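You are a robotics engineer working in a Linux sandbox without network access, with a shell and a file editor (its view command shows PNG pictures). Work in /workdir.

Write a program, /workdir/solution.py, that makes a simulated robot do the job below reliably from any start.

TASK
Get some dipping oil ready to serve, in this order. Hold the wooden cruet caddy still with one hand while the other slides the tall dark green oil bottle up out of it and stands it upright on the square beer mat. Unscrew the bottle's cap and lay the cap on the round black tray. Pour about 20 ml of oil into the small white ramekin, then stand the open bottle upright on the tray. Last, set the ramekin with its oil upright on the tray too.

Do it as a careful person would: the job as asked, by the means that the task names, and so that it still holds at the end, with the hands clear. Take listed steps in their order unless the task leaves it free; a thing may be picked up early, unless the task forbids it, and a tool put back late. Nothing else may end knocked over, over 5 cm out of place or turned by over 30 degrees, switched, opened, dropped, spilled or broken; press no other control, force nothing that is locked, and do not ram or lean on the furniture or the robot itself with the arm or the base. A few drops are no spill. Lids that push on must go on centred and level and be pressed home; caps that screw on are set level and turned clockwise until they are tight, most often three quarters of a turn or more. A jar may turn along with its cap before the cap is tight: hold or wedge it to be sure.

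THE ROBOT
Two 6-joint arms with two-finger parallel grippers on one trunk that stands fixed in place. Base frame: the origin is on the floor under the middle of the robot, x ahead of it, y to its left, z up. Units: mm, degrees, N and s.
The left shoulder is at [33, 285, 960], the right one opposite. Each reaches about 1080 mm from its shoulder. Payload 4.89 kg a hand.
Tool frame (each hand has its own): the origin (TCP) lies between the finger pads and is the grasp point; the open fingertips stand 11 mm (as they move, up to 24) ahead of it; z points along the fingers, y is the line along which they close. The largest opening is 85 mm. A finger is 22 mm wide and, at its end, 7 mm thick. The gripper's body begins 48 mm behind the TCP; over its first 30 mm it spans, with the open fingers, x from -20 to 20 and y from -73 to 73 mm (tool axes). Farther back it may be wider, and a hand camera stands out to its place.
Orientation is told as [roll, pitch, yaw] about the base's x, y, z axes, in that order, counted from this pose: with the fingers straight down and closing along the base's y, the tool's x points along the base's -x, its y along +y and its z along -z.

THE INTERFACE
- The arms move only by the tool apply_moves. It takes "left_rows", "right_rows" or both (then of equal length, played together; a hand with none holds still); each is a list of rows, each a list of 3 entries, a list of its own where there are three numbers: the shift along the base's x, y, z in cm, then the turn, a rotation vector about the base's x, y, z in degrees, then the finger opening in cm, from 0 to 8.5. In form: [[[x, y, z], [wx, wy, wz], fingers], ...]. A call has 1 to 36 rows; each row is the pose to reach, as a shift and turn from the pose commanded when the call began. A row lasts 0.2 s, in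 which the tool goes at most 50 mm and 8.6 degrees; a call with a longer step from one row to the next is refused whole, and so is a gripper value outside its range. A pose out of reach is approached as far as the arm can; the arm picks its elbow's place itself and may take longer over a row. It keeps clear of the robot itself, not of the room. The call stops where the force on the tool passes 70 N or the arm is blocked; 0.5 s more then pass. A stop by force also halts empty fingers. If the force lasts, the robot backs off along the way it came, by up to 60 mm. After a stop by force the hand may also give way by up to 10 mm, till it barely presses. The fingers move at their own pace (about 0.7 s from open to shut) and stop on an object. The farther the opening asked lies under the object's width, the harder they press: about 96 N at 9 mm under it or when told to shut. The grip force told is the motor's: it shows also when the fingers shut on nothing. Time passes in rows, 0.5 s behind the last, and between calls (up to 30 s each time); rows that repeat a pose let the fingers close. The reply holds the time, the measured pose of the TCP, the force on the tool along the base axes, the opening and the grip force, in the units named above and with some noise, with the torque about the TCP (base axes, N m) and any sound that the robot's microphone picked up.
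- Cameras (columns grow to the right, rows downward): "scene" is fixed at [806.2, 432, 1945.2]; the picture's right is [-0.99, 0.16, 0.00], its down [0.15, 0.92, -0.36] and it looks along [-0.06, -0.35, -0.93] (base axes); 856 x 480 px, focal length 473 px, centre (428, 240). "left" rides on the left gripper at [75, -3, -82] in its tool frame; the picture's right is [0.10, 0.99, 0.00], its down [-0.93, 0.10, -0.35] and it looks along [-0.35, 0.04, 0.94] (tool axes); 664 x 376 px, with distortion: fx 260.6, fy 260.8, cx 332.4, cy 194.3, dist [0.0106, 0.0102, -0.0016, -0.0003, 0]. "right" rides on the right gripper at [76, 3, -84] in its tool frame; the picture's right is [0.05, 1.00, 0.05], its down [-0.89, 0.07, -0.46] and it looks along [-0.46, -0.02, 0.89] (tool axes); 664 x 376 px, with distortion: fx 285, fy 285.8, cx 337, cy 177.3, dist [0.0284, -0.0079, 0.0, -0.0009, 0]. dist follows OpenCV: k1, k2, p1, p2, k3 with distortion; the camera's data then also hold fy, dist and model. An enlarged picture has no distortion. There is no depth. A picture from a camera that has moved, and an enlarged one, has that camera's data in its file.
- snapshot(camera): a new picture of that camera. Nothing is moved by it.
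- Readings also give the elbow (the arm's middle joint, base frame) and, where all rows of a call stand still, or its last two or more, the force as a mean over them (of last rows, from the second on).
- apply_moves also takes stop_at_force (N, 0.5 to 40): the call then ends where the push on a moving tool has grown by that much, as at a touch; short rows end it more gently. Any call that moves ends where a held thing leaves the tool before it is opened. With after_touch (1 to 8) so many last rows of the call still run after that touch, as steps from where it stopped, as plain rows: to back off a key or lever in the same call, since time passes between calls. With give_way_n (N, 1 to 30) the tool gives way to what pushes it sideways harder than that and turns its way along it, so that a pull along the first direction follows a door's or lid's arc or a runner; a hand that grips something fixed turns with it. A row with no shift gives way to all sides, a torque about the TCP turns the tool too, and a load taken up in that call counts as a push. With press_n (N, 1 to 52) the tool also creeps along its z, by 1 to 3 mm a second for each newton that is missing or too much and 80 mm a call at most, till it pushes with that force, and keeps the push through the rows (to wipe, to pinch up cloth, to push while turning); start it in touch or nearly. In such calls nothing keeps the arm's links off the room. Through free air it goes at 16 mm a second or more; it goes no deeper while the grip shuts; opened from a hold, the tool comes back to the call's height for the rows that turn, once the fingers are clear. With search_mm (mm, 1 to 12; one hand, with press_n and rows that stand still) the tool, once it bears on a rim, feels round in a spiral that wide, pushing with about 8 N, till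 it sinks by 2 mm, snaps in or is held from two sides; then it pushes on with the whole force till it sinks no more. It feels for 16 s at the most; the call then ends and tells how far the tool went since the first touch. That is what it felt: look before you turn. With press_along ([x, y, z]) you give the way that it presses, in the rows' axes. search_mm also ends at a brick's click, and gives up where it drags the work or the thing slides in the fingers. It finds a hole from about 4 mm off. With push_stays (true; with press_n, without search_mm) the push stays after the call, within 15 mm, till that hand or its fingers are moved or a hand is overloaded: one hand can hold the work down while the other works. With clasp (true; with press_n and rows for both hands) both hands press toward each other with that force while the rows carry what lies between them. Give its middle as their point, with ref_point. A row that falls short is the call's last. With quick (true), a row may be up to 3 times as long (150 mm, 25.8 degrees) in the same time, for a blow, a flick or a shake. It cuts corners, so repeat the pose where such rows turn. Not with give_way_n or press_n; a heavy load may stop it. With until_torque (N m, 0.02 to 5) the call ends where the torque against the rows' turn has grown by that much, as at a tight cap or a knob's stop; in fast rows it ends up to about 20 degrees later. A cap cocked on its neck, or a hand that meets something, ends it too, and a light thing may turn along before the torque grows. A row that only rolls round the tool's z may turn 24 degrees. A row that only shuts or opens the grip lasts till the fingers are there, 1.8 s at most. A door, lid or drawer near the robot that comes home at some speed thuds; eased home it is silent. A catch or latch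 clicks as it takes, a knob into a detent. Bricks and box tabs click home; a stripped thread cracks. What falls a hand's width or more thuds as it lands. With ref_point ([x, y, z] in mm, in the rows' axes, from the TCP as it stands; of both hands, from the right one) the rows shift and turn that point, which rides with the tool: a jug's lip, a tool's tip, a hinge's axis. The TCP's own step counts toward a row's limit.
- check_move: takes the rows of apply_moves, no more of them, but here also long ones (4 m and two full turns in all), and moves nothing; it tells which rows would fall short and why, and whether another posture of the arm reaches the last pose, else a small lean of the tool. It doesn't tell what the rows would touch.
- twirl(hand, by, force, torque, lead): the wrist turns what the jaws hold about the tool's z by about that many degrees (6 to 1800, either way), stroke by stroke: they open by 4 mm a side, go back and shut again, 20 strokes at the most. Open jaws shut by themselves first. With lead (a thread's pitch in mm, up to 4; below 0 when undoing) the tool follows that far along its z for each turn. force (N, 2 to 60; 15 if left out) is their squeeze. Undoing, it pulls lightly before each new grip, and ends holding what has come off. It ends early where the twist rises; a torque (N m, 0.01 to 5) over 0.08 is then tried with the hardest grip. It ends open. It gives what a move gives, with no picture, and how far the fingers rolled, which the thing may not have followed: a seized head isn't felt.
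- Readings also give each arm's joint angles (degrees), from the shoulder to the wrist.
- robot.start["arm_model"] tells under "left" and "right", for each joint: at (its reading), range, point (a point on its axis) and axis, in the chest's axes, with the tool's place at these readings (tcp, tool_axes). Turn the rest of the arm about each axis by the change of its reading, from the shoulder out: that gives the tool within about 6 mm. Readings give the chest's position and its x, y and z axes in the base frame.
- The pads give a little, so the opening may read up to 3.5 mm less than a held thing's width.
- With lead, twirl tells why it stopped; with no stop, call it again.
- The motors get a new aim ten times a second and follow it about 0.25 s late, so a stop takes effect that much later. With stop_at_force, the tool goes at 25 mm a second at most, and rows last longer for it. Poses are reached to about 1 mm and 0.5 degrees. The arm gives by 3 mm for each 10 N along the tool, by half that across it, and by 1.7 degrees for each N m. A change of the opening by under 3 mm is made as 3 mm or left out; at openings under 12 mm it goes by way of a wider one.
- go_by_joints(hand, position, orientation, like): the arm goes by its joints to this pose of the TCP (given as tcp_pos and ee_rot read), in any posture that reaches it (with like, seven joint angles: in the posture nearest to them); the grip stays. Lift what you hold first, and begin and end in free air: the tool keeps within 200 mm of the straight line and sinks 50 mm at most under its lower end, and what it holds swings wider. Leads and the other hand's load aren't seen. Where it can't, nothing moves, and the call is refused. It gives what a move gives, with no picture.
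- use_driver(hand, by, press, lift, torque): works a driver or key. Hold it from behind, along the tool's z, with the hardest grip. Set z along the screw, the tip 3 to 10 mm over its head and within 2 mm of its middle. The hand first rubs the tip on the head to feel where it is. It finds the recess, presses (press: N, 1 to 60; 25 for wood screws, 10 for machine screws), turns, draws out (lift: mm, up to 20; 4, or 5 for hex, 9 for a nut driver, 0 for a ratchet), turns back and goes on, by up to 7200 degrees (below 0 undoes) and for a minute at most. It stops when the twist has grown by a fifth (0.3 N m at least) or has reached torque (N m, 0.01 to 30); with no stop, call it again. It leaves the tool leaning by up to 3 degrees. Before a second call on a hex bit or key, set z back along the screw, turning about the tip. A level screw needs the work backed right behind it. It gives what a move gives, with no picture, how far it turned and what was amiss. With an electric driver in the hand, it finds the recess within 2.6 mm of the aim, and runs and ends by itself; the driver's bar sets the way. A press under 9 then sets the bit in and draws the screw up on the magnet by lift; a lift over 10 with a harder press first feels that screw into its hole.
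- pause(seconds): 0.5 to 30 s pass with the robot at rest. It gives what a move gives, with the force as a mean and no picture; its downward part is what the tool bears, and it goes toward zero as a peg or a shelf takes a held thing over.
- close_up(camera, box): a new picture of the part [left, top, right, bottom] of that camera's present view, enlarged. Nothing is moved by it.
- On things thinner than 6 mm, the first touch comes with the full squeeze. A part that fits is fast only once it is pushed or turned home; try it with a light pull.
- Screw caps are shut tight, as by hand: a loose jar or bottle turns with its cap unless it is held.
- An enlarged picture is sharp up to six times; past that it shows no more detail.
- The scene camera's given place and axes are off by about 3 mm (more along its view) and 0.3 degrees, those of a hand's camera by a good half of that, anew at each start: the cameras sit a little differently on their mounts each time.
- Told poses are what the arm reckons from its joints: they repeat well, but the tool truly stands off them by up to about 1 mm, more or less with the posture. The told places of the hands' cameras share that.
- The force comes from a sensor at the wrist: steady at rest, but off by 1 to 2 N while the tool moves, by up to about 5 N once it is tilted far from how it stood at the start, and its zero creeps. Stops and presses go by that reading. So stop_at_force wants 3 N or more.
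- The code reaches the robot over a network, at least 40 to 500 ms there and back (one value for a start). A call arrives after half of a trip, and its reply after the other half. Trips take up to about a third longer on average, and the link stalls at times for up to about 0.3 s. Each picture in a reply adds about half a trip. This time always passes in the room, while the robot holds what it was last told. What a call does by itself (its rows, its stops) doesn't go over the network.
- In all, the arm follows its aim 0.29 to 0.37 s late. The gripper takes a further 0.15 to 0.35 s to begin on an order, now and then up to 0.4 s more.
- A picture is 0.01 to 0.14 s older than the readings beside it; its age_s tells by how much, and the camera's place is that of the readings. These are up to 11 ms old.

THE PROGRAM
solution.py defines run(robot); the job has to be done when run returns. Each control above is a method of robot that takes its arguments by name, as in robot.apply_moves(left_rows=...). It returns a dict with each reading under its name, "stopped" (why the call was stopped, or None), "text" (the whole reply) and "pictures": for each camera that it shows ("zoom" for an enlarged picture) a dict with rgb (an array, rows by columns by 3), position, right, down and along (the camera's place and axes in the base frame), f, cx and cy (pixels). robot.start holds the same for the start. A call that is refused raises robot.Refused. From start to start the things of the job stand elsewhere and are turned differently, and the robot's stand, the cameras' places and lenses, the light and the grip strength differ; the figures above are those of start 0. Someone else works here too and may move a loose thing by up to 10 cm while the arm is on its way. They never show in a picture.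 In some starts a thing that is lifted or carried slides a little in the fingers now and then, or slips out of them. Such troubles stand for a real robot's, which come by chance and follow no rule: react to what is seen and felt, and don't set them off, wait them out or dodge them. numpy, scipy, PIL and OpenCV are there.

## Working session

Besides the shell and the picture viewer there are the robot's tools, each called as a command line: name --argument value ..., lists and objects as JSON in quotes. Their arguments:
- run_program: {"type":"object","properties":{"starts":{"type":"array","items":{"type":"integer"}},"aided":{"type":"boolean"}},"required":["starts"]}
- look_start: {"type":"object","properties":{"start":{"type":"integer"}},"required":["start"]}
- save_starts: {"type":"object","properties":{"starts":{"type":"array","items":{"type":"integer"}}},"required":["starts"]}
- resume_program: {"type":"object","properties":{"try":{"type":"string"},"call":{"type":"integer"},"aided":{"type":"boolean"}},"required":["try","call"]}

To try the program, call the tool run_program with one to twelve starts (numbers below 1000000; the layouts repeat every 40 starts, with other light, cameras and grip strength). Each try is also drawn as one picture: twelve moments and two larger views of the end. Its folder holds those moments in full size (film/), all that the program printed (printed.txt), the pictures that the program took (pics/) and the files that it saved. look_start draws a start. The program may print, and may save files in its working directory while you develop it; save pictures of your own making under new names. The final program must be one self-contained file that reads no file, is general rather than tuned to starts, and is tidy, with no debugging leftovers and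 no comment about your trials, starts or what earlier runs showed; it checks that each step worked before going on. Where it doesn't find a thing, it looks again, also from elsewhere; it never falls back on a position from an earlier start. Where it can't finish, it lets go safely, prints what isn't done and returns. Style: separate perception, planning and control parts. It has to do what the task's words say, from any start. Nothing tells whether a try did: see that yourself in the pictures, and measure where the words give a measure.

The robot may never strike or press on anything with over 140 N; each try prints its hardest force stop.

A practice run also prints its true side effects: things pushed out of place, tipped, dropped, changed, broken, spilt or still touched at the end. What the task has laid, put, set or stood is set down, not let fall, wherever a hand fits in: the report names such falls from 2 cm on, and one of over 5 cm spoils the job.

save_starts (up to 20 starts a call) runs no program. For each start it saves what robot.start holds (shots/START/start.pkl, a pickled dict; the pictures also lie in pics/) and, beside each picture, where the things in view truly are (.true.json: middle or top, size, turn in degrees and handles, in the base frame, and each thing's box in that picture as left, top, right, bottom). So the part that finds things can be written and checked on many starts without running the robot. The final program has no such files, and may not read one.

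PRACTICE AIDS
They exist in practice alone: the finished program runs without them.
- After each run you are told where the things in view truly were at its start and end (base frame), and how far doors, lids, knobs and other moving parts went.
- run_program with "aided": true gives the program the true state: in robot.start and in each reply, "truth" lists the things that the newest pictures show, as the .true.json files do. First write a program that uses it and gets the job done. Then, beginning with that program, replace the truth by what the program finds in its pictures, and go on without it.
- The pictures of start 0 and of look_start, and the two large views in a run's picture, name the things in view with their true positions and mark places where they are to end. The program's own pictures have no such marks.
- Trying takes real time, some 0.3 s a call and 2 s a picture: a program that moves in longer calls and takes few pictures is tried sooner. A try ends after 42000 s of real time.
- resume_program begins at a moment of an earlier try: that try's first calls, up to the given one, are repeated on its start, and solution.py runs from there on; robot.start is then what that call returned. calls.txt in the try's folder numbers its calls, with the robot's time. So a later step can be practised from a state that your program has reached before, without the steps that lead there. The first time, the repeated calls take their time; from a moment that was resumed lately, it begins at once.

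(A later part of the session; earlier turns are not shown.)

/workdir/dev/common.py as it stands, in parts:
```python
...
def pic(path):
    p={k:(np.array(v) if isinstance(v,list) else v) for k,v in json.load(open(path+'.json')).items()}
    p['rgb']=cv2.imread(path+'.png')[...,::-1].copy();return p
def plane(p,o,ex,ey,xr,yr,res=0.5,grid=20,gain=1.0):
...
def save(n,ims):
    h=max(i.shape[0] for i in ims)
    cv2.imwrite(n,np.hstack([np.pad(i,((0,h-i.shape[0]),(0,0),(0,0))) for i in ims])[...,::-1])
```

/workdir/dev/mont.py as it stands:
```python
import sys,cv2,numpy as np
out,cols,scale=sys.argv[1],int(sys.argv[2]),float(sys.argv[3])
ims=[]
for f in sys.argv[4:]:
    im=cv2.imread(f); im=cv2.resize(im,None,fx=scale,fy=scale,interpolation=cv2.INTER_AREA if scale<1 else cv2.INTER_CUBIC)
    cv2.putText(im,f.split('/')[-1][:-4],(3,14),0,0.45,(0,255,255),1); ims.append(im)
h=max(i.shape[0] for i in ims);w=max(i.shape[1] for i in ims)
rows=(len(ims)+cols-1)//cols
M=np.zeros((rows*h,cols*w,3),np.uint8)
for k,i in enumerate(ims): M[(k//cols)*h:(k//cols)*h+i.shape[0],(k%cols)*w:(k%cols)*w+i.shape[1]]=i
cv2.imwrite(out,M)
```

View /tmp/a.png

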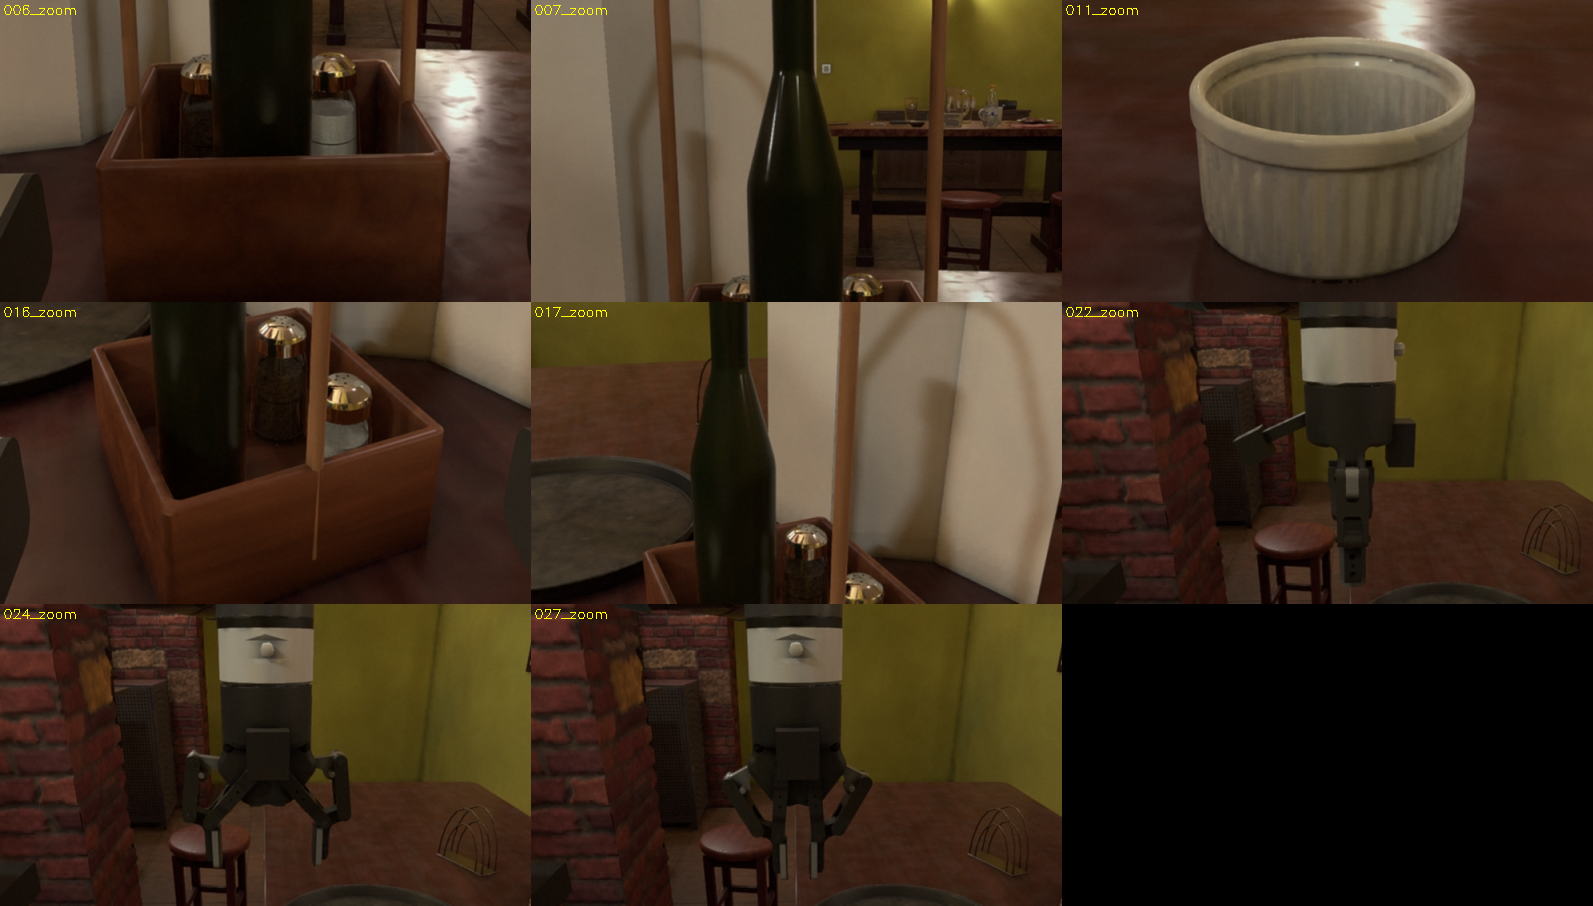

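```bash
cd /workdir; cat > /tmp/a.py <<'E'
import sys;sys.path.insert(0,'/workdir/dev')
from common import *
D='runs/004_start7/pics/';Z=[0,0,1]
def side(p,c):
    d=np.array(c)[:2]-p['position'][:2];d/=np.linalg.norm(d);return [d[1],-d[0],0]
p=pic('runs/003_start0/pics/005_right');a=plane(p,[993,-4,749],side(p,[993,-4]),Z,(-50,50),(0,390),gain=1.5)
p=pic(D+'007_zoom');b=plane(p,[921,23,749],side(p,[921,23]),Z,(-50,50),(0,390),gain=2)
p=pic('runs/003_start0/pics/006_left');t=np.radians(118+90);c=plane(p,[969,30,741],[np.cos(t),np.sin(t),0],Z,(-110,110),(0,390),gain=1.5)
p=pic(D+'006_zoom');t=np.radians(7);d=plane(p,[951-80*np.cos(t),21-80*np.sin(t),741],[np.sin(t),-np.cos(t),0],Z,(-100,100),(0,130),gain=2)
p=pic(D+'011_zoom');e=plane(p,[689,-264,787],[0,-1,0],[1,0,0],(-50,50),(-50,50),res=.25,grid=10,gain=1.5)
p=pic(D+'001_zoom');f=plane(p,[689,-264,787],[0,-1,0],[1,0,0],(-60,60),(-60,60),res=.3,grid=10,gain=1)
g=plane(p,[689,-264,746],[0,-1,0],[1,0,0],(-60,60),(-60,60),res=.3,grid=10,gain=1)
save('/tmp/a.png',[a,b,c,np.vstack([d,e]),np.vstack([f,g])])
p=pic(D+'022_zoom');a=plane(p,[600,120,1000],[-1,0,0],Z,(-80,120),(-30,220),gain=2)
p=pic(D+'024_zoom');b=plane(p,[600,120,1000],[-1,0,0],Z,(-90,90),(-30,220),gain=2)
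p=pic(D+'027_zoom');c=plane(p,[600,120,1000],[-1,0,0],Z,(-90,90),(-30,220),gain=2)
save('/tmp/b.png',[a,b,c])
E
python3 /tmp/a.py
```

```text
(no output)
```

View /tmp/a.png

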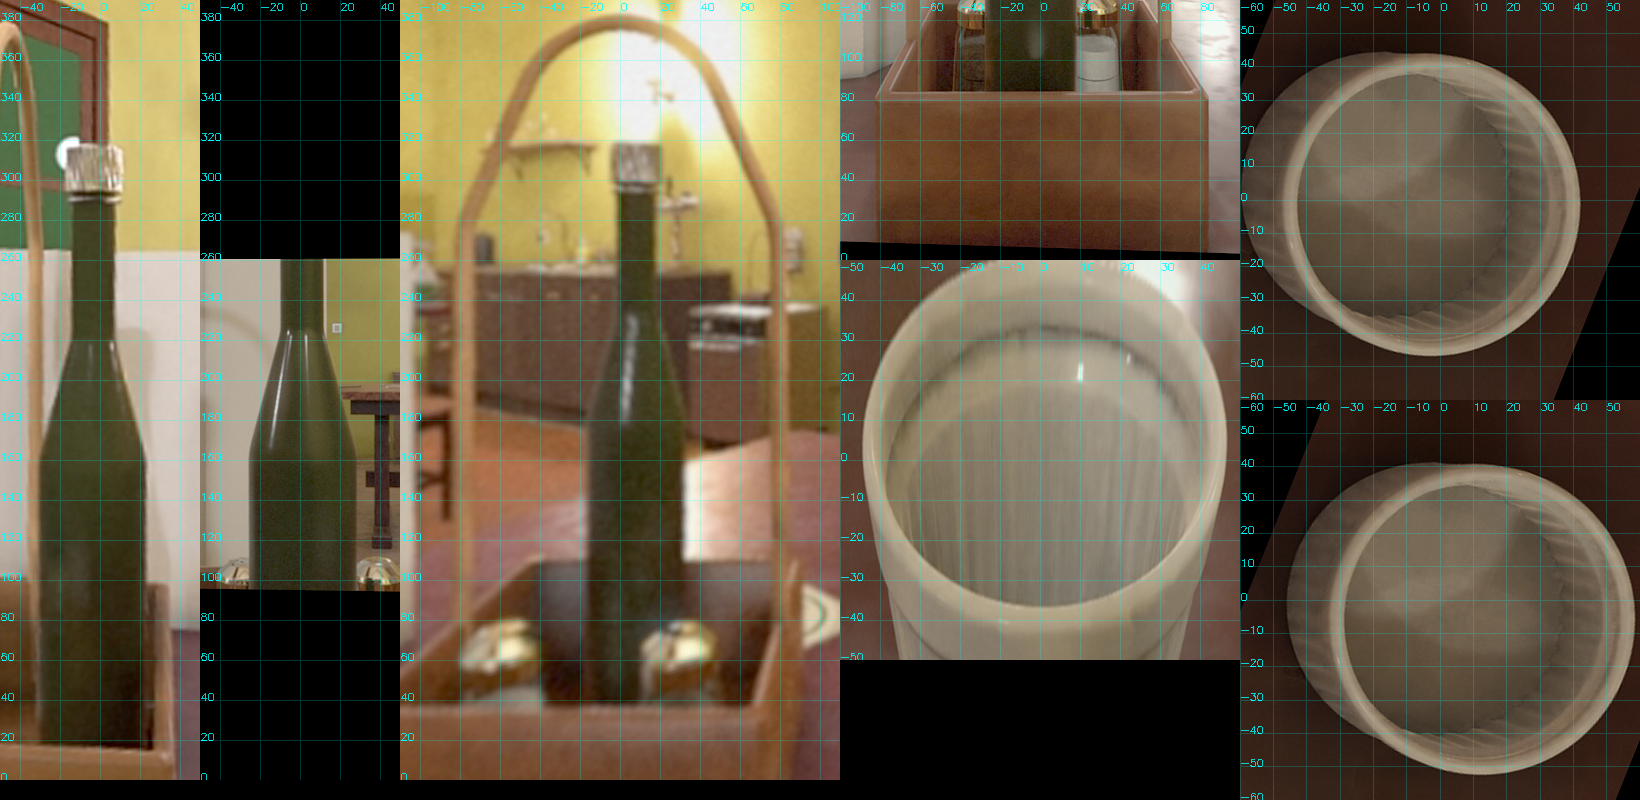

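View /tmp/b.png

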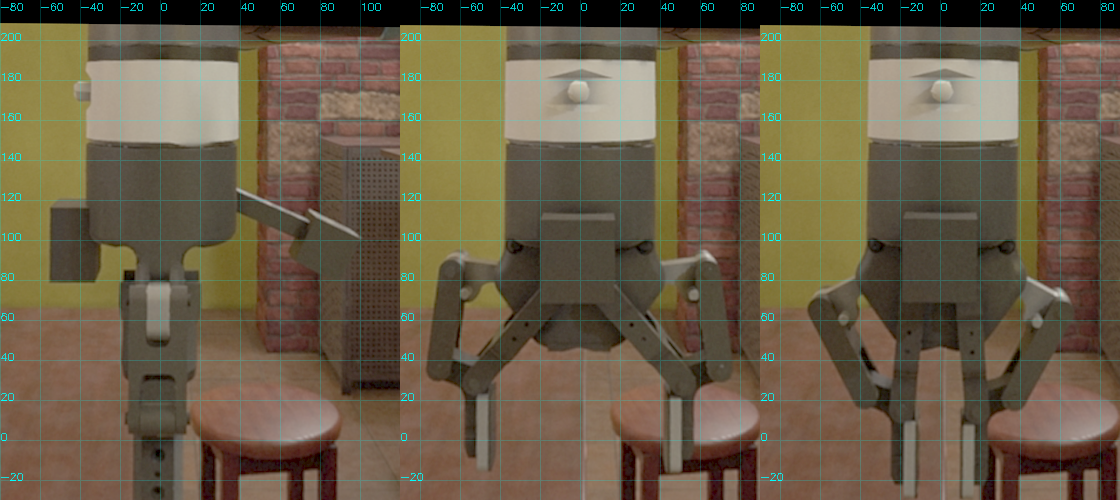

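```bash
cd /workdir; cat > dev/explib.py <<'E'
import numpy as np, pickle, time
from scipy.spatial.transform import Rotation as Rot
R0=np.diag([-1.,1,-1]);Z=np.array([0,0,1.])
def ori(yaw,pitch,roll=0): return Rot.from_euler('yz',[-(90-pitch),yaw],degrees=True).as_matrix()@R0@Rot.from_euler('z',roll,degrees=True).as_matrix()
def rot(ax,deg): return Rot.from_rotvec(np.array(ax,float)*deg,degrees=True).as_matrix()
def proj(p,X):
    X=np.asarray(X,float)-p['position']
    z=X@p['along']; return np.stack([p['cx']+p['f']*(X@p['right'])/z,p['cy']+p.get('fy',p['f'])*(X@p['down'])/z],-1),z
class B:
    def __init__(s,robot): s.robot=robot;s.r=robot.start;s.g={'left':85,'right':85}
    def pose(s,h): return np.array(s.r[h+'_tcp_pos']),Rot.from_euler('xyz',s.r[h+'_ee_rot'],degrees=True).as_matrix()@R0
    def show(s,h):
        r=s.r;print(r['time_s'],h,r['stopped'],r[h+'_tcp_pos'],r[h+'_force'],r[h+'_moment'],r[h+'_grip_width'],r[h+'_gripper_force'],[round(x) for x in r[h+'_joint angles']],{k:v for k,v in r.items() if not k.startswith(('left_','right_','chest','time','text','truth','pict','stopped','left joints','right joints'))})
    def go(s,h,p=None,R=None,g=None,v=30,d=None,**kw):
        p0,Ra=s.pose(h); w=np.zeros(3) if R is None else Rot.from_matrix(R@Ra.T).as_rotvec(degrees=True)
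        d=np.array(d,float) if d is not None else np.zeros(3) if p is None else np.array(p)-p0
        if g is not None: s.g[h]=g
        n=int(max(np.linalg.norm(d)/v,np.linalg.norm(w)/6))+1
        s.r=s.robot.apply_moves(**{h+'_rows':[[(d*k/n/10).tolist(),(w*k/n).tolist(),s.g[h]/10] for k in range(1,n+1)]},**kw)
        s.show(h)
    def zoom(s,c,p,X,rad):
        uv,z=proj(p,X);k=rad*p['f']/z
        try: return s.robot.close_up(camera=c,box=[int(uv[0]-k),int(uv[1]-k),int(uv[0]+k),int(uv[1]+k)])
        except s.robot.Refused as e: print('refused',e,uv,k)
E
cat dev/explib.py - > solution.py <<'E'
def run(robot):
    b=B(robot);t=time.time()
    R=ori(-50,25);p=np.array([941,100,880.])-8*R[:,2]
    b.go('left',p-120*R[:,2],R,40);b.go('left',p,R);b.go('left',g=0)
    R=ori(25,25);p=np.array([921,23,1004.])-8*R[:,2]
    b.go('right',p-120*R[:,2],R,45);b.go('right',p,R);b.go('right',g=0)
    b.go('right',d=[-8,0,20],v=10);b.go('right',d=[0,0,80],v=15)
    b.r=robot.pause(seconds=1);b.show('right')
    p=np.array([696,-52,743+255.])-8*R[:,2]
    b.go('right',p+106*Z);b.go('right',p+12*Z);b.go('right',d=[0,0,-20],v=2,stop_at_force=4)
    b.go('right',g=85);b.go('right',d=-80*R[:,2])
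    b.go('left',g=40);b.go('left',d=[-80,80,60])
    R=ori(25,25);p=np.array([696,-52,743+120.])-4*R[:,2]
    b.go('right',p-80*R[:,2],R);b.go('right',p,R);b.go('right',g=0)
    b.go('left',[650,150,1150],ori(-30,90),50)
    b.go('left',[696,-52,1120]);b.go('left',[696,-52,743+305+12])
    for i in range(3):
        b.r=robot.twirl(hand='left',by=-900,force=30,torque=2,lead=-3);b.show('left');print(b.r['text'])
        if b.r['left_gripper_force']>5: break
    print(robot.snapshot(camera='left')['truth'])
    print(time.time()-t)
E
```

```text
(no output)
```

run_program --starts '[7]' --aided true

```text
start 7: the program ran to its end; ended at 76 s after 24 calls; force stops 0; side effects: oil cruet is still touched; oil cruet/cap is still touched; picture: runs/005_start7/film.png
truly, at the start (base frame, mm): cruet caddy middle [951.0, 21.0, 934.0], turned 7.0 degrees; tall oil bottle middle [921.0, 23.0, 906.0], turned -89.0 degrees; beer mat middle [696.0, -52.0, 742.0], turned 160.0 degrees; round tray middle [775.0, 330.0, 753.0], turned -169.0 degrees; ramekin middle [689.0, -264.0, 764.0], turned -139.0 degrees
truly, at the end (base frame, mm): cruet caddy middle [954.0, 20.0, 934.0], turned 10.0 degrees; tall oil bottle middle [695.0, -52.0, 900.0], turned -87.0 degrees; beer mat middle [696.0, -52.0, 742.0], turned 160.0 degrees; round tray middle [775.0, 330.0, 753.0], turned -169.0 degrees; ramekin middle [689.0, -264.0, 764.0], turned -139.0 degrees; lid middle [695.0, -52.0, 1057.0], turned -114.0 degrees; salt shaker middle [1000.0, -13.0, 793.0], turned -14.0 degrees; pepper shaker middle [987.0, 66.0, 793.0], turned -14.0 degrees; menu right panel middle [1036.0, 233.0, 895.0], turned to 43.0 degrees (shut 172.0, open 0.0)
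truly, parts that move: menu right panel turns from 172 (shut) to 0 (open) degrees: 43 at the start, 43 to 43 on the way, 43 at the end; menu left panel turns from 172 (shut) to 0 (open) degrees: 41 at the start, 41 to 41 on the way, 41 at the end
.2, -52.2, 1120.2] [-0.3, 0.1, 0.4] [-0.04, -0.03, 0.02] 50.4 0.0 [27, 45, 0, 29, 75, 90, -3] {}
51.5 left None [696.2, -51.6, 1059.9] [0.2, 0.0, 0.3] [0.0, 0.02, 0.02] 50.4 0.1 [27, 43, 0, 43, 86, 90, -3] {}
75.4 left it has come off its thread and is still held [695.0, -50.7, 1068.6] [-0.2, 0.0, -0.5] [-0.02, -0.04, -0.01] 27.3 80.4 [27, 43, 0, 42, 85, 90, 147] {'fingers rolled': -330.0, 'strokes': 3}
time_s: 75.4
left_tcp_pos: [695.0, -50.7, 1068.6]
left_ee_rot: [0.0, 0.2, 119.8]
left_force: [-0.2, 0.0, -0.5]
left_moment: [-0.02, -0.04, -0.01]
left_grip_width: 27.3
left_gripper_force: 80.4
left_joint angles: [26.8, 42.7, 0.0, 41.8, 84.6, 89.9, 146.6]
left_elbow: [314.0, 283.9, 1272.0]
right_tcp_pos: [693.3, -53.5, 865.3]
right_ee_rot: [0.8, -64.6, 23.9]
right_force: [0.2, -0.5, 0.2]
right_moment: [-0.03, 0.02, 0.05]
right_grip_width: 52.8
right_gripper_force: 78.1
right_joint angles: [17.2, 47.8, 0.0, 111.5, 223.7, 83.2, -2.9]
right_elbow: [359.0, -320.0, 1246.1]
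chest position: [0.0, 0.0, 960.1]
chest axes: [[1.0, 0.0, 0.0], [0.0, 1.0, 0.0], [0.0, 0.0, 1.0]]
fingers rolled: -330.0
strokes: 3
stopped: it has come off its thread and is still held
[{'name': 'cruet caddy', 'centre': [954.0, 20.0, 934.0], 'size': [160.0, 171.0, 385.0], 'yaw': 10.0, 'tilt': 0, 'foot_top_z': [741.0, 1127.0]}, {'name': 'tall oil bottle', 'centre': [695.0, -52.0, 900.0], 'size': [54.0, 54.0, 313.0], 'yaw': -87.0, 'tilt': 0, 'foot_top_z': [743.0, 1056.0]}, {'name': 'beer mat', 'centre': [696.0, -52.0, 742.0], 'size': [100.0, 100.0, 2.0], 'yaw': 160.0, 'tilt': 0, 'foot_top_z': [741.0, 743.0]}, {'name': 'round tray', 'centre': [775.0, 330.0, 753.0], 'size': [346.0, 346.0, 22.0], 'yaw': -169.0, 'tilt': 0, 'foot_top_z': [741.0, 764.0]}, {'name': 'ramekin', 'centre': [689.0, -264.0, 764.0], 'size': [90.0, 88.0, 46.0], 'yaw': -139.0, 'tilt': 0, 'foot_top_z': [741.0, 787.0]}, {'name': 'lid', 'centre': [695.0, -52.0, 1057.0], 'size': [28.0, 28.0, 22.0], 'yaw': -114.0, 'tilt': 1, 'foot_top_z': [1046.0, 1068.0]}, {'name': 'salt shaker', 'centre': [1000.0, -13.0, 793.0], 'size': [42.0, 42.0, 88.0], 'yaw': -14.0, 'tilt': 0, 'foot_top_z': [749.0, 837.0]}, {'name': 'pepper shaker', 'centre': [987.0, 66.0, 793.0], 'size': [42.0, 42.0, 88.0], 'yaw': -14.0, 'tilt': 0, 'foot_top_z': [749.0, 837.0]}, {'name': 'menu right panel', 'centre': [1036.0, 233.0, 895.0], 'moves': 'turns', 'axis': [0.0, 0.0, -1.0], 'pivot': [1054.0, 182.0, 741.0], 'now': 43.0, 'shut_open': [172.0, 0.0]}]
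125.41878247261047
```

```bash
cd /workdir; head -20 runs/005_start7/printed.txt | cut -c1-170; cat dev/explib.py - > solution.py <<'E'
def run(robot):
    b=B(robot);t=time.time();b.g={'left':0,'right':0}
    b.go('left',d=[0,0,30],v=10)
    b.go('left',[700,330,1100],ori(0,90))
    b.go('left',[780,400,790]);b.go('left',d=[0,0,-40],v=2,stop_at_force=4)
    b.go('left',g=45);b.go('left',d=[0,0,200])
    ps=robot.snapshot(camera='scene')['pictures']['scene']
    b.zoom('scene',ps,[695,-52,1056],60);b.zoom('scene',ps,[780,400,760],60)
    p,R=b.pose('right');mouth=np.array([695,-52,1056.]);m=R.T@(mouth-p);ax=R.T@Z
    b.go('right',d=[0,0,100],v=20)
    b.r=robot.pause(seconds=1);b.show('right')
    R1=rot([1,0,0],40)@ori(0,25)
    b.go('right',np.array([689,-254,1080])-R1@m,R1,v=20)
    b.go('left',[720,50,1050],ori(-70,50),85)
    robot.snapshot(camera='left');robot.snapshot(camera='right')
    b.zoom('scene',ps,[689,-254,1000],200)
    print(m,ax,time.time()-t)
E
```

```text
4.9 left None [866.4, 189.0, 934.6] [1.1, -1.9, -0.8] [0.06, 0.04, -0.01] 40.5 0.1 [-6, 48, 0, 87, 185, 41, -33] {}
6.9 left None [936.2, 105.3, 883.2] [1.3, -1.1, -0.5] [0.04, 0.09, -0.08] 40.5 0.0 [1, 63, 0, 67, 185, 47, -25] {}
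8.9 left None [936.3, 105.8, 883.2] [2.3, 0.4, -0.9] [0.11, -0.17, 0.08] 8.7 80.6 [1, 63, 0, 67, 185, 47, -26] {}
12.8 right None [815.8, -26.6, 1058.0] [0.8, -0.3, -0.1] [0.03, -0.01, 0.08] 45.3 0.0 [16, 37, 0, 88, 190, 82, -4] {}
14.9 right None [913.9, 20.2, 1007.1] [0.4, 0.3, -0.3] [0.0, -0.06, -0.02] 45.3 0.0 [18, 54, 0, 65, 184, 83, -3] {}
16.7 right None [913.8, 20.1, 1007.2] [1.9, -0.1, 0.3] [0.0, -0.37, -0.02] 21.6 80.2 [18, 54, 0, 65, 184, 83, -4] {}
18.3 right None [906.4, 20.4, 1027.2] [0.8, 0.0, -6.0] [0.04, -0.03, 0.04] 21.6 80.7 [18, 52, 0, 66, 183, 83, -3] {}
20.5 right None [906.6, 20.2, 1107.0] [0.6, -0.2, -6.1] [0.04, -0.05, 0.05] 21.6 81.3 [18, 47, 0, 63, 174, 83, -3] {}
22.5 right None [906.7, 20.2, 1107.1] [0.8, 0.0, -6.3] [0.05, -0.06, 0.03] 21.6 80.8 [18, 47, 0, 63, 174, 83, -3] {}
25.1 right None [689.0, -54.5, 1107.8] [1.3, 0.3, -6.3] [0.03, -0.01, 0.03] 21.6 80.5 [17, 19, 0, 109, 193, 83, -4] {}
26.9 right None [688.8, -55.3, 1013.4] [0.6, -0.2, -5.8] [0.02, 0.0, 0.07] 21.6 81.3 [17, 29, 0, 113, 206, 83, -4] {}
29.7 right stopped in row 9 (right hand): the force on the tool changed by as much as was asked; the commanded pose now lies on the row's line, as far along as the tool g
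32.1 right None [689.7, -55.4, 1000.3] [0.8, -0.3, 0.1] [0.04, 0.01, 0.09] 85.2 0.1 [17, 30, 0, 113, 208, 83, -4] {}
33.7 right None [623.6, -86.7, 1034.5] [1.2, 0.2, -0.6] [0.04, -0.04, 0.05] 85.2 0.1 [16, 19, 0, 124, 208, 81, -4] {}
35.5 left None [936.5, 104.9, 883.2] [1.4, -1.6, -0.7] [0.07, 0.08, -0.06] 40.5 0.1 [1, 63, 0, 67, 185, 47, -26] {}
37.6 left None [856.3, 185.5, 943.0] [1.3, -1.9, -0.9] [0.09, 0.03, -0.02] 40.5 0.0 [-6, 47, 0, 90, 187, 42, -32] {}
39.6 right None [626.7, -84.3, 898.4] [0.9, 0.0, -0.1] [0.01, 0.01, 0.06] 85.2 0.1 [16, 40, 0, 125, 229, 82, -4] {}
41.2 right None [693.1, -52.4, 865.2] [0.8, -0.1, 0.2] [-0.01, 0.01, 0.07] 85.2 0.1 [17, 48, 0, 112, 224, 83, -3] {}
43.9 right None [693.2, -52.7, 865.5] [0.0, -0.4, 0.0] [-0.08, 0.08, 0.08] 53.1 78.1 [17, 48, 0, 112, 224, 83, -3] {}
47.3 left None [649.7, 149.7, 1149.6] [0.1, -0.6, -0.2] [0.09, 0.01, 0.01] 50.4 0.2 [13, 20, 0, 66, 86, 90, -17] {}
```

resume_program --try "005_start7" --call 23 --aided true

```text
start 7: the program ran to its end; ended at 108 s after 16 calls; force stops 0; side effects: oil cruet tipped; oil cruet is still touched; picture: runs/006_start7/film.png
truly, at the start (base frame, mm): cruet caddy middle [951.0, 21.0, 934.0], turned 7.0 degrees; tall oil bottle middle [921.0, 23.0, 906.0], turned -89.0 degrees; beer mat middle [696.0, -52.0, 742.0], turned 160.0 degrees; round tray middle [775.0, 330.0, 753.0], turned -169.0 degrees; ramekin middle [689.0, -264.0, 764.0], turned -139.0 degrees
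truly, at the end (base frame, mm): cruet caddy middle [954.0, 20.0, 934.0], turned 10.0 degrees; tall oil bottle middle [690.0, -154.0, 959.0], turned -117.0 degrees; beer mat middle [696.0, -52.0, 742.0], turned 160.0 degrees; round tray middle [775.0, 330.0, 753.0], turned -169.0 degrees; ramekin middle [689.0, -264.0, 764.0], turned -139.0 degrees; salt shaker middle [1000.0, -13.0, 793.0], turned -14.0 degrees; pepper shaker middle [987.0, 66.0, 793.0], turned -14.0 degrees; menu right panel middle [1036.0, 233.0, 895.0], turned to 43.0 degrees (shut 172.0, open 0.0); folding drinks menu middle [1103.0, 157.0, 895.0], turned 153.0 degrees
truly, parts that move: menu right panel turns from 172 (shut) to 0 (open) degrees: 43 at the start, 43 to 43 on the way, 43 at the end; menu left panel turns from 172 (shut) to 0 (open) degrees: 41 at the start, 41 to 41 on the way, 41 at the end
77.3 left None [694.9, -50.7, 1098.1] [-0.3, -0.1, -0.8] [0.0, -0.05, 0.0] 27.3 80.4 [27, 44, 0, 36, 80, 90, 147] {}
82.4 left None [700.2, 330.4, 1100.4] [0.2, -0.3, -0.3] [0.05, 0.01, 0.0] 27.3 80.7 [-4, 20, 0, 73, 92, 90, -4] {}
85.7 left None [780.3, 399.6, 789.7] [-0.2, -0.2, -0.2] [0.02, -0.04, 0.01] 27.3 80.5 [-9, 44, 0, 83, 126, 90, -9] {}
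89.4 left stopped in row 14 (left hand): the force on the tool changed by as much as was asked; the commanded pose now lies on the row's line, as far along as the tool got [780.2, 399.4, 769.0] [-0.3, -0.2, 0.8] [0.03, -0.06, 0.02] 27.3 80.7 [-9, 46, 0, 83, 129, 90, -9] {}
91.2 left None [780.2, 399.4, 769.0] [0.4, -0.3, 0.3] [0.03, 0.04, 0.02] 45.6 0.1 [-9, 46, 0, 83, 129, 90, -9] {}
93.6 left None [780.1, 399.4, 969.4] [0.0, 0.6, 0.0] [-0.09, -0.02, -0.01] 45.6 0.0 [-9, 33, 0, 73, 105, 90, -9] {}
97.8 right None [693.1, -53.4, 965.4] [0.9, -0.2, -5.7] [0.04, -0.03, 0.07] 52.8 78.0 [17, 35, 0, 113, 212, 83, -3] {}
99.7 right None [693.1, -53.4, 965.3] [1.3, -0.1, -5.7] [0.03, 0.02, 0.07] 52.8 77.6 [17, 35, 0, 113, 212, 83, -3] {}
102.3 right None [688.5, -132.9, 933.0] [0.9, 0.2, -5.0] [-0.08, 0.07, 0.04] 52.8 77.5 [12, 40, 0, 119, 231, 85, 41] {}
106.1 left None [719.6, 49.7, 1049.6] [0.1, -0.8, -0.3] [0.08, 0.06, -0.04] 85.2 0.0 [8, 24, 0, 88, 134, 56, -55] {}
refused -31 is not a number from 0 to 480 [399.79907062  65.78874719] 96.91560573179528
[-173.00285577    1.61970158  -80.00774001] [-0.90258528  0.00525955 -0.43047897] 55.705358028411865
```

```bash
cd /workdir/runs/006_start7; tail -4 calls.txt; cd pics; ls *.png; python3 /workdir/dev/mont.py /tmp/a.png 3 0.6 $(ls *.png | grep -v ^000)
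```

```text
35 102.3 s apply_moves
36 106.1 s apply_moves
37 106.5 s snapshot
38 107.1 s snapshot
042_scene.png
043_zoom.png
044_zoom.png
051_left.png
052_right.png
```

View /tmp/a.png

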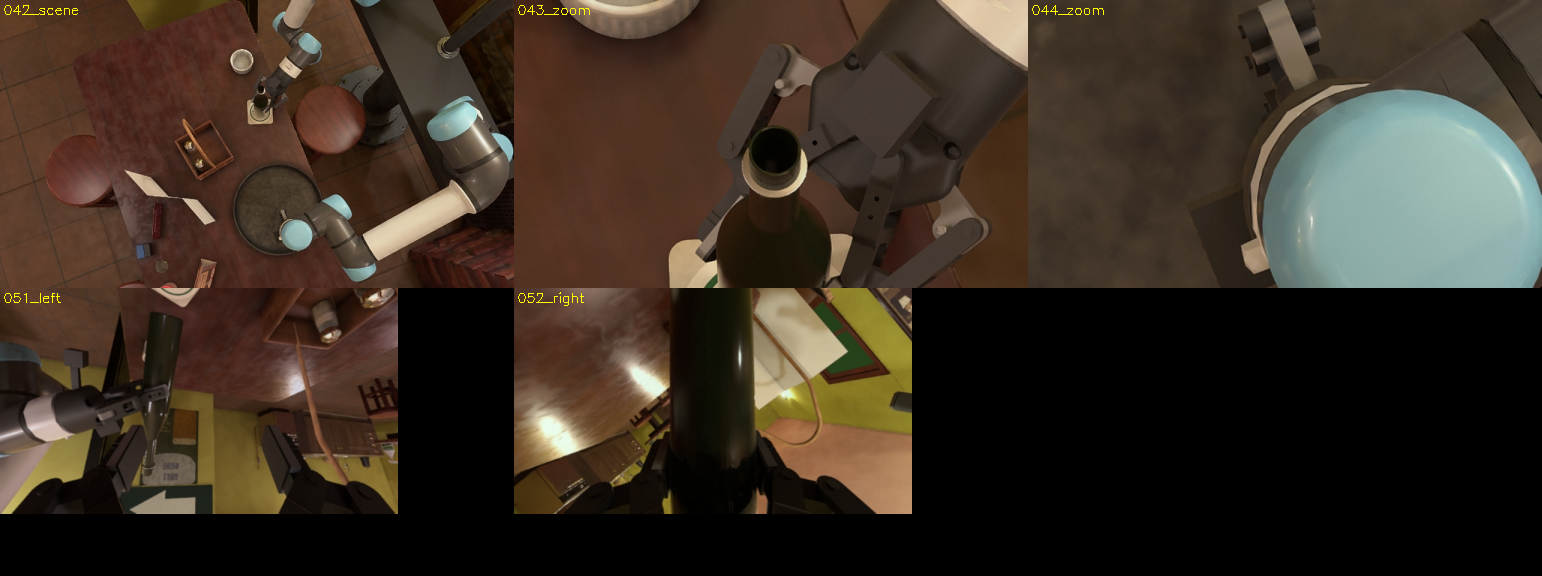

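```bash
cd /workdir; cat dev/explib.py - > solution.py <<'E'
m=np.array([-173.0,1.6,-80.0]);ax=np.array([-0.90258528,0.00525955,-0.43047897])
def yellow(r):
    im=r['pictures']['zoom']['rgb'].astype(float);h,w,_=im.shape;im=im[h//2-130:h//2+130,w//2-130:w//2+130]
    return float(((im[...,2]<0.55*im[...,1])&(im[...,1]>50)&(im[...,1]>0.7*im[...,0])).mean())
def run(robot):
    b=B(robot);b.g={'left':85,'right':0}
    def at(t,**kw):
        R1=rot([1,0,0],t)@ori(0,25);c,s=np.cos(np.radians(t)),np.sin(np.radians(t))
        z=741+max(313*c+27*s,190*c+68*s)+20
        b.go('right',np.array([689,-254,z])-R1@m,R1,v=20)
    at(55)
    b.go('left',[740,-140,1060],ori(-45,70),85)
    ps=robot.snapshot(camera='scene')['pictures']['scene']
    pl=robot.snapshot(camera='left')['pictures']['left']
    for t in [60,64,68,71,74,76,78,80]+list(range(81,100)):
        at(t)
        y=yellow(b.zoom('scene',ps,[689,-264,764],70));print('tilt',t,y)
        if y>0.005: break
    for i in range(5):
        b.zoom('left',pl,[689,-264,790],70)
        b.r=robot.pause(seconds=1+i)
        r=b.zoom('scene',ps,[689,-264,764],70);print(b.r['time_s'],yellow(r))
    print([o for o in r['truth'] if o['name'] in('ramekin','tall oil bottle')])
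E
```

```text
(no output)
```

resume_program --try "006_start7" --call 36 --aided true

```text
start 7: the program ran to its end; ended at 178 s after 63 calls; force stops 0; side effects: oil cruet tipped; oil cruet is still touched; picture: runs/007_start7/film.png
truly, at the start (base frame, mm): cruet caddy middle [951.0, 21.0, 934.0], turned 7.0 degrees; tall oil bottle middle [921.0, 23.0, 906.0], turned -89.0 degrees; beer mat middle [696.0, -52.0, 742.0], turned 160.0 degrees; round tray middle [775.0, 330.0, 753.0], turned -169.0 degrees; ramekin middle [689.0, -264.0, 764.0], turned -139.0 degrees
truly, at the end (base frame, mm): cruet caddy middle [954.0, 20.0, 934.0], turned 10.0 degrees; tall oil bottle middle [690.0, -98.0, 823.0], turned 170.0 degrees; beer mat middle [696.0, -52.0, 742.0], turned 160.0 degrees; round tray middle [775.0, 330.0, 753.0], turned -169.0 degrees; ramekin middle [689.0, -264.0, 764.0], turned -139.0 degrees; salt shaker middle [1000.0, -13.0, 793.0], turned -14.0 degrees; pepper shaker middle [987.0, 66.0, 793.0], turned -14.0 degrees
truly, parts that move: menu right panel turns from 172 (shut) to 0 (open) degrees: 43 at the start, 43 to 43 on the way, 43 at the end
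[1.5, -0.6, -5.9] [0.01, -0.11, 0.15] 52.8 77.3 [16, 66, 0, 104, 256, 81, 80] {}
tilt 80 0.0
127.7 right None [688.6, -66.2, 826.3] [1.7, -0.8, -6.2] [0.01, -0.13, 0.21] 52.8 78.0 [16, 67, 0, 104, 257, 81, 81] {}
tilt 81 8.875739644970414e-05
129.6 right None [687.9, -65.4, 826.5] [1.5, -0.5, -6.0] [0.01, -0.12, 0.15] 52.8 77.7 [16, 67, 0, 104, 257, 81, 82] {}
tilt 82 0.0
131.4 right None [688.9, -65.4, 827.6] [1.4, -0.6, -6.1] [0.02, -0.13, 0.18] 52.8 77.7 [16, 67, 0, 103, 257, 81, 83] {}
tilt 83 4.437869822485207e-05
133.2 right None [688.6, -64.2, 826.9] [1.2, -0.6, -5.7] [0.0, -0.08, 0.15] 52.8 77.7 [16, 67, 0, 103, 258, 80, 84] {}
tilt 84 0.0
135.0 right None [687.8, -64.1, 827.3] [1.1, -0.8, -6.2] [0.03, -0.16, 0.17] 52.8 77.8 [16, 68, 0, 103, 258, 81, 85] {}
tilt 85 7.396449704142012e-05
136.9 right None [689.0, -64.7, 826.9] [1.3, -0.6, -5.9] [0.01, -0.09, 0.15] 52.8 77.9 [16, 68, 0, 103, 258, 80, 86] {}
tilt 86 0.0
138.8 right None [688.4, -63.0, 827.2] [1.6, -0.7, -5.9] [0.02, -0.11, 0.17] 52.8 78.1 [16, 68, 0, 102, 259, 80, 87] {}
tilt 87 5.9171597633136094e-05
140.6 right None [688.2, -64.2, 827.7] [1.1, -1.0, -5.9] [0.03, -0.11, 0.19] 52.8 77.8 [16, 68, 0, 102, 260, 81, 88] {}
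tilt 88 0.0
142.4 right None [688.5, -63.2, 826.6] [1.4, -0.8, -6.1] [0.04, -0.14, 0.2] 52.8 77.2 [16, 68, 0, 102, 260, 80, 89] {}
tilt 89 0.0
144.2 right None [688.1, -63.7, 827.7] [1.4, -1.0, -5.6] [0.01, -0.07, 0.21] 52.8 77.9 [16, 69, 0, 102, 260, 81, 90] {}
tilt 90 2.9585798816568047e-05
146.1 right None [688.7, -63.1, 828.0] [1.4, -0.5, -5.8] [0.04, -0.1, 0.15] 52.8 77.9 [16, 69, 0, 101, 261, 80, 91] {}
tilt 91 7.396449704142012e-05
147.9 right None [688.2, -63.6, 826.9] [1.3, -0.6, -5.9] [0.04, -0.12, 0.19] 52.8 77.3 [16, 69, 0, 101, 261, 81, 92] {}
tilt 92 0.0
149.8 right None [688.1, -63.7, 827.7] [1.3, -0.5, -5.7] [0.04, -0.1, 0.15] 52.8 78.0 [16, 70, 0, 101, 262, 81, 92] {}
tilt 93 5.9171597633136094e-05
151.6 right None [688.5, -64.0, 826.6] [1.4, -1.0, -5.7] [0.06, -0.1, 0.21] 52.8 77.4 [16, 70, 0, 100, 262, 80, 94] {}
tilt 94 0.044097633136094674
154.7 0.04485207100591716
158.8 0.04508875739644971
163.9 0.04519230769230769
170.1 0.04505917159763314
177.2 0.043698224852071005
[{'name': 'tall oil bottle', 'centre': [690.0, -98.0, 823.0], 'size': [54.0, 54.0, 313.0], 'yaw': 170.0, 'tilt': 94, 'foot_top_z': [777.0, 870.0]}, {'name': 'ramekin', 'centre': [689.0, -264.0, 764.0], 'size': [90.0, 88.0, 46.0], 'yaw': -139.0, 'tilt': 0, 'foot_top_z': [741.0, 787.0]}]
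```

```bash
cd /workdir/runs/007_start7; cat calls.txt | sed -n 72,86p | tr '\n' ';'; cd pics;  python3 /workdir/dev/mont.py /tmp/a.png 3 0.65 $(ls *.png | tail -12 | head -5) $(ls *.png | tail -1)
```

```text
72 141.0 s close_up;73 142.4 s apply_moves;74 142.8 s close_up;75 144.2 s apply_moves;76 144.7 s close_up;77 146.1 s apply_moves;78 146.5 s close_up;79 147.9 s apply_moves;80 148.3 s close_up;81 149.8 s apply_moves;82 150.2 s close_up;83 151.6 s apply_moves;84 152.0 s close_up;85 152.6 s close_up;86 154.7 s pause;
```

View /tmp/a.png

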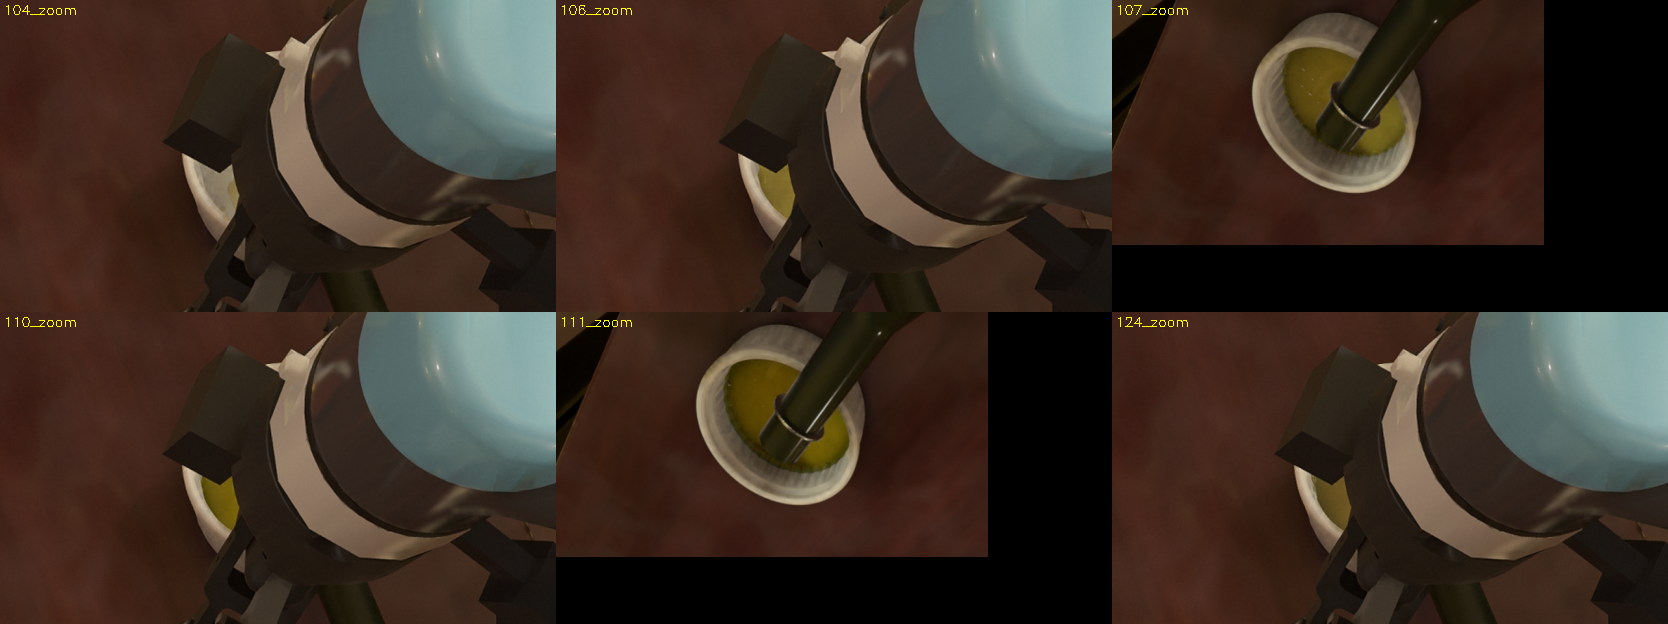

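```bash
cd /workdir; cat dev/explib.py - > solution.py <<'E'
m=np.array([-173.0,1.6,-80.0]);ax=np.array([-0.90258528,0.00525955,-0.43047897])
def run(robot):
    b=B(robot);b.g={'left':85,'right':0}
    b.go('left',[800,-120,1010],ori(-55,50,-60),85)
    ps=robot.snapshot(camera='scene')['pictures']['scene']
    pl=robot.snapshot(camera='left')['pictures']['left']
    def tilt(d):
        p,R=b.pose('right')
        b.r=robot.apply_moves(right_rows=[[[0,0,0],[d,0,0],0]],ref_point=(R@m).tolist())
    def look():
        p,R=b.pose('right');print(b.r['time_s'],'tilt',round(np.degrees(np.arccos((R@ax)[2])),2),(p+R@m).round(1))
        b.zoom('scene',ps,[689,-264,764],60)
    look()
    for i in range(9):
        tilt(0.3);look()
        b.r=robot.pause(seconds=4);look();b.zoom('left',pl,[689,-264,770],55)
E
```

```text
(no output)
```

resume_program --try "007_start7" --call 79

```text
start 7: the program ran to its end; ended at 223 s after 49 calls; force stops 0; side effects: oil cruet tipped; oil cruet is still touched; picture: runs/008_start7/film.png
truly, at the start (base frame, mm): cruet caddy middle [951.0, 21.0, 934.0], turned 7.0 degrees; tall oil bottle middle [921.0, 23.0, 906.0], turned -89.0 degrees; beer mat middle [696.0, -52.0, 742.0], turned 160.0 degrees; round tray middle [775.0, 330.0, 753.0], turned -169.0 degrees; ramekin middle [689.0, -264.0, 764.0], turned -139.0 degrees
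truly, at the end (base frame, mm): cruet caddy middle [954.0, 20.0, 934.0], turned 10.0 degrees; tall oil bottle middle [690.0, -98.0, 832.0], turned 168.0 degrees; beer mat middle [696.0, -52.0, 742.0], turned 160.0 degrees; round tray middle [775.0, 330.0, 753.0], turned -169.0 degrees; ramekin middle [689.0, -264.0, 764.0], turned -139.0 degrees; salt shaker middle [1000.0, -13.0, 793.0], turned -14.0 degrees; pepper shaker middle [987.0, 66.0, 793.0], turned -14.0 degrees; folding drinks menu middle [1103.0, 157.0, 895.0], turned 153.0 degrees; menu left panel middle [1172.0, 82.0, 895.0], turned to 41.0 degrees (shut 172.0, open 0.0); menu right panel middle [1036.0, 233.0, 895.0], turned to 43.0 degrees (shut 172.0, open 0.0)
truly, parts that move: menu right panel turns from 172 (shut) to 0 (open) degrees: 43 at the start, 43 to 43 on the way, 43 at the end; menu left panel turns from 172 (shut) to 0 (open) degrees: 41 at the start, 41 to 41 on the way, 41 at the end
150.9 left None [800.1, -120.4, 1010.2] [0.6, -1.5, 0.4] [0.2, 0.12, 0.0] 85.2 0.1 [22, 46, 0, 62, 143, 69, 34] {}
150.9 tilt 91.93 [ 688.3 -254.3  821.1]
154.0 tilt 91.93 [ 688.3 -254.2  821.1]
159.6 tilt 91.93 [ 688.3 -254.2  821.1]
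refused -252 is not a number from 0 to 376 [ 358.70222862 -174.9645803 ] 77.16411262371646
161.8 tilt 92.33 [ 688.3 -254.1  821.7]
167.3 tilt 92.33 [ 688.3 -254.1  821.6]
refused -252 is not a number from 0 to 376 [ 358.70222862 -174.9645803 ] 77.16411262371646
169.6 tilt 92.82 [ 688.3 -254.2  821.2]
175.1 tilt 92.87 [ 688.4 -254.2  821.3]
refused -252 is not a number from 0 to 376 [ 358.70222862 -174.9645803 ] 77.16411262371646
177.3 tilt 92.87 [ 688.4 -254.2  821.3]
182.8 tilt 92.87 [ 688.4 -254.2  821.3]
refused -252 is not a number from 0 to 376 [ 358.70222862 -174.9645803 ] 77.16411262371646
185.1 tilt 93.5 [ 688.3 -254.2  821.7]
190.6 tilt 93.5 [ 688.3 -254.2  821.6]
refused -252 is not a number from 0 to 376 [ 358.70222862 -174.9645803 ] 77.16411262371646
192.9 tilt 93.5 [ 688.3 -254.2  821.6]
198.4 tilt 93.5 [ 688.3 -254.2  821.6]
refused -252 is not a number from 0 to 376 [ 358.70222862 -174.9645803 ] 77.16411262371646
200.6 tilt 93.99 [ 688.5 -254.1  822. ]
206.2 tilt 93.99 [ 688.5 -254.1  821.9]
refused -252 is not a number from 0 to 376 [ 358.70222862 -174.9645803 ] 77.16411262371646
208.4 tilt 93.99 [ 688.5 -254.1  821.9]
213.9 tilt 93.99 [ 688.5 -254.1  821.9]
refused -252 is not a number from 0 to 376 [ 358.70222862 -174.9645803 ] 77.16411262371646
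216.2 tilt 94.52 [ 688.7 -253.8  821.4]
221.7 tilt 94.52 [ 688.7 -253.8  821.4]
refused -252 is not a number from 0 to 376 [ 358.70222862 -174.9645803 ] 77.16411262371646
```

```bash
cd /workdir/runs/008_start7/pics; python3 - <<'E'
import cv2,glob,numpy as np
fs=sorted(glob.glob('*zoom.png'));print(len(fs),fs[0])
ims=[]
for f in fs[4:]:
    im=cv2.imread(f)[80:400,268:588].copy();cv2.putText(im,f[:3],(2,14),0,.5,(0,255,255));ims.append(im)
cv2.imwrite('/tmp/a.png',np.vstack([np.hstack(ims[i*5:i*5+5]) for i in range(3)]))
E
```

```text
19 107_zoom.png
```

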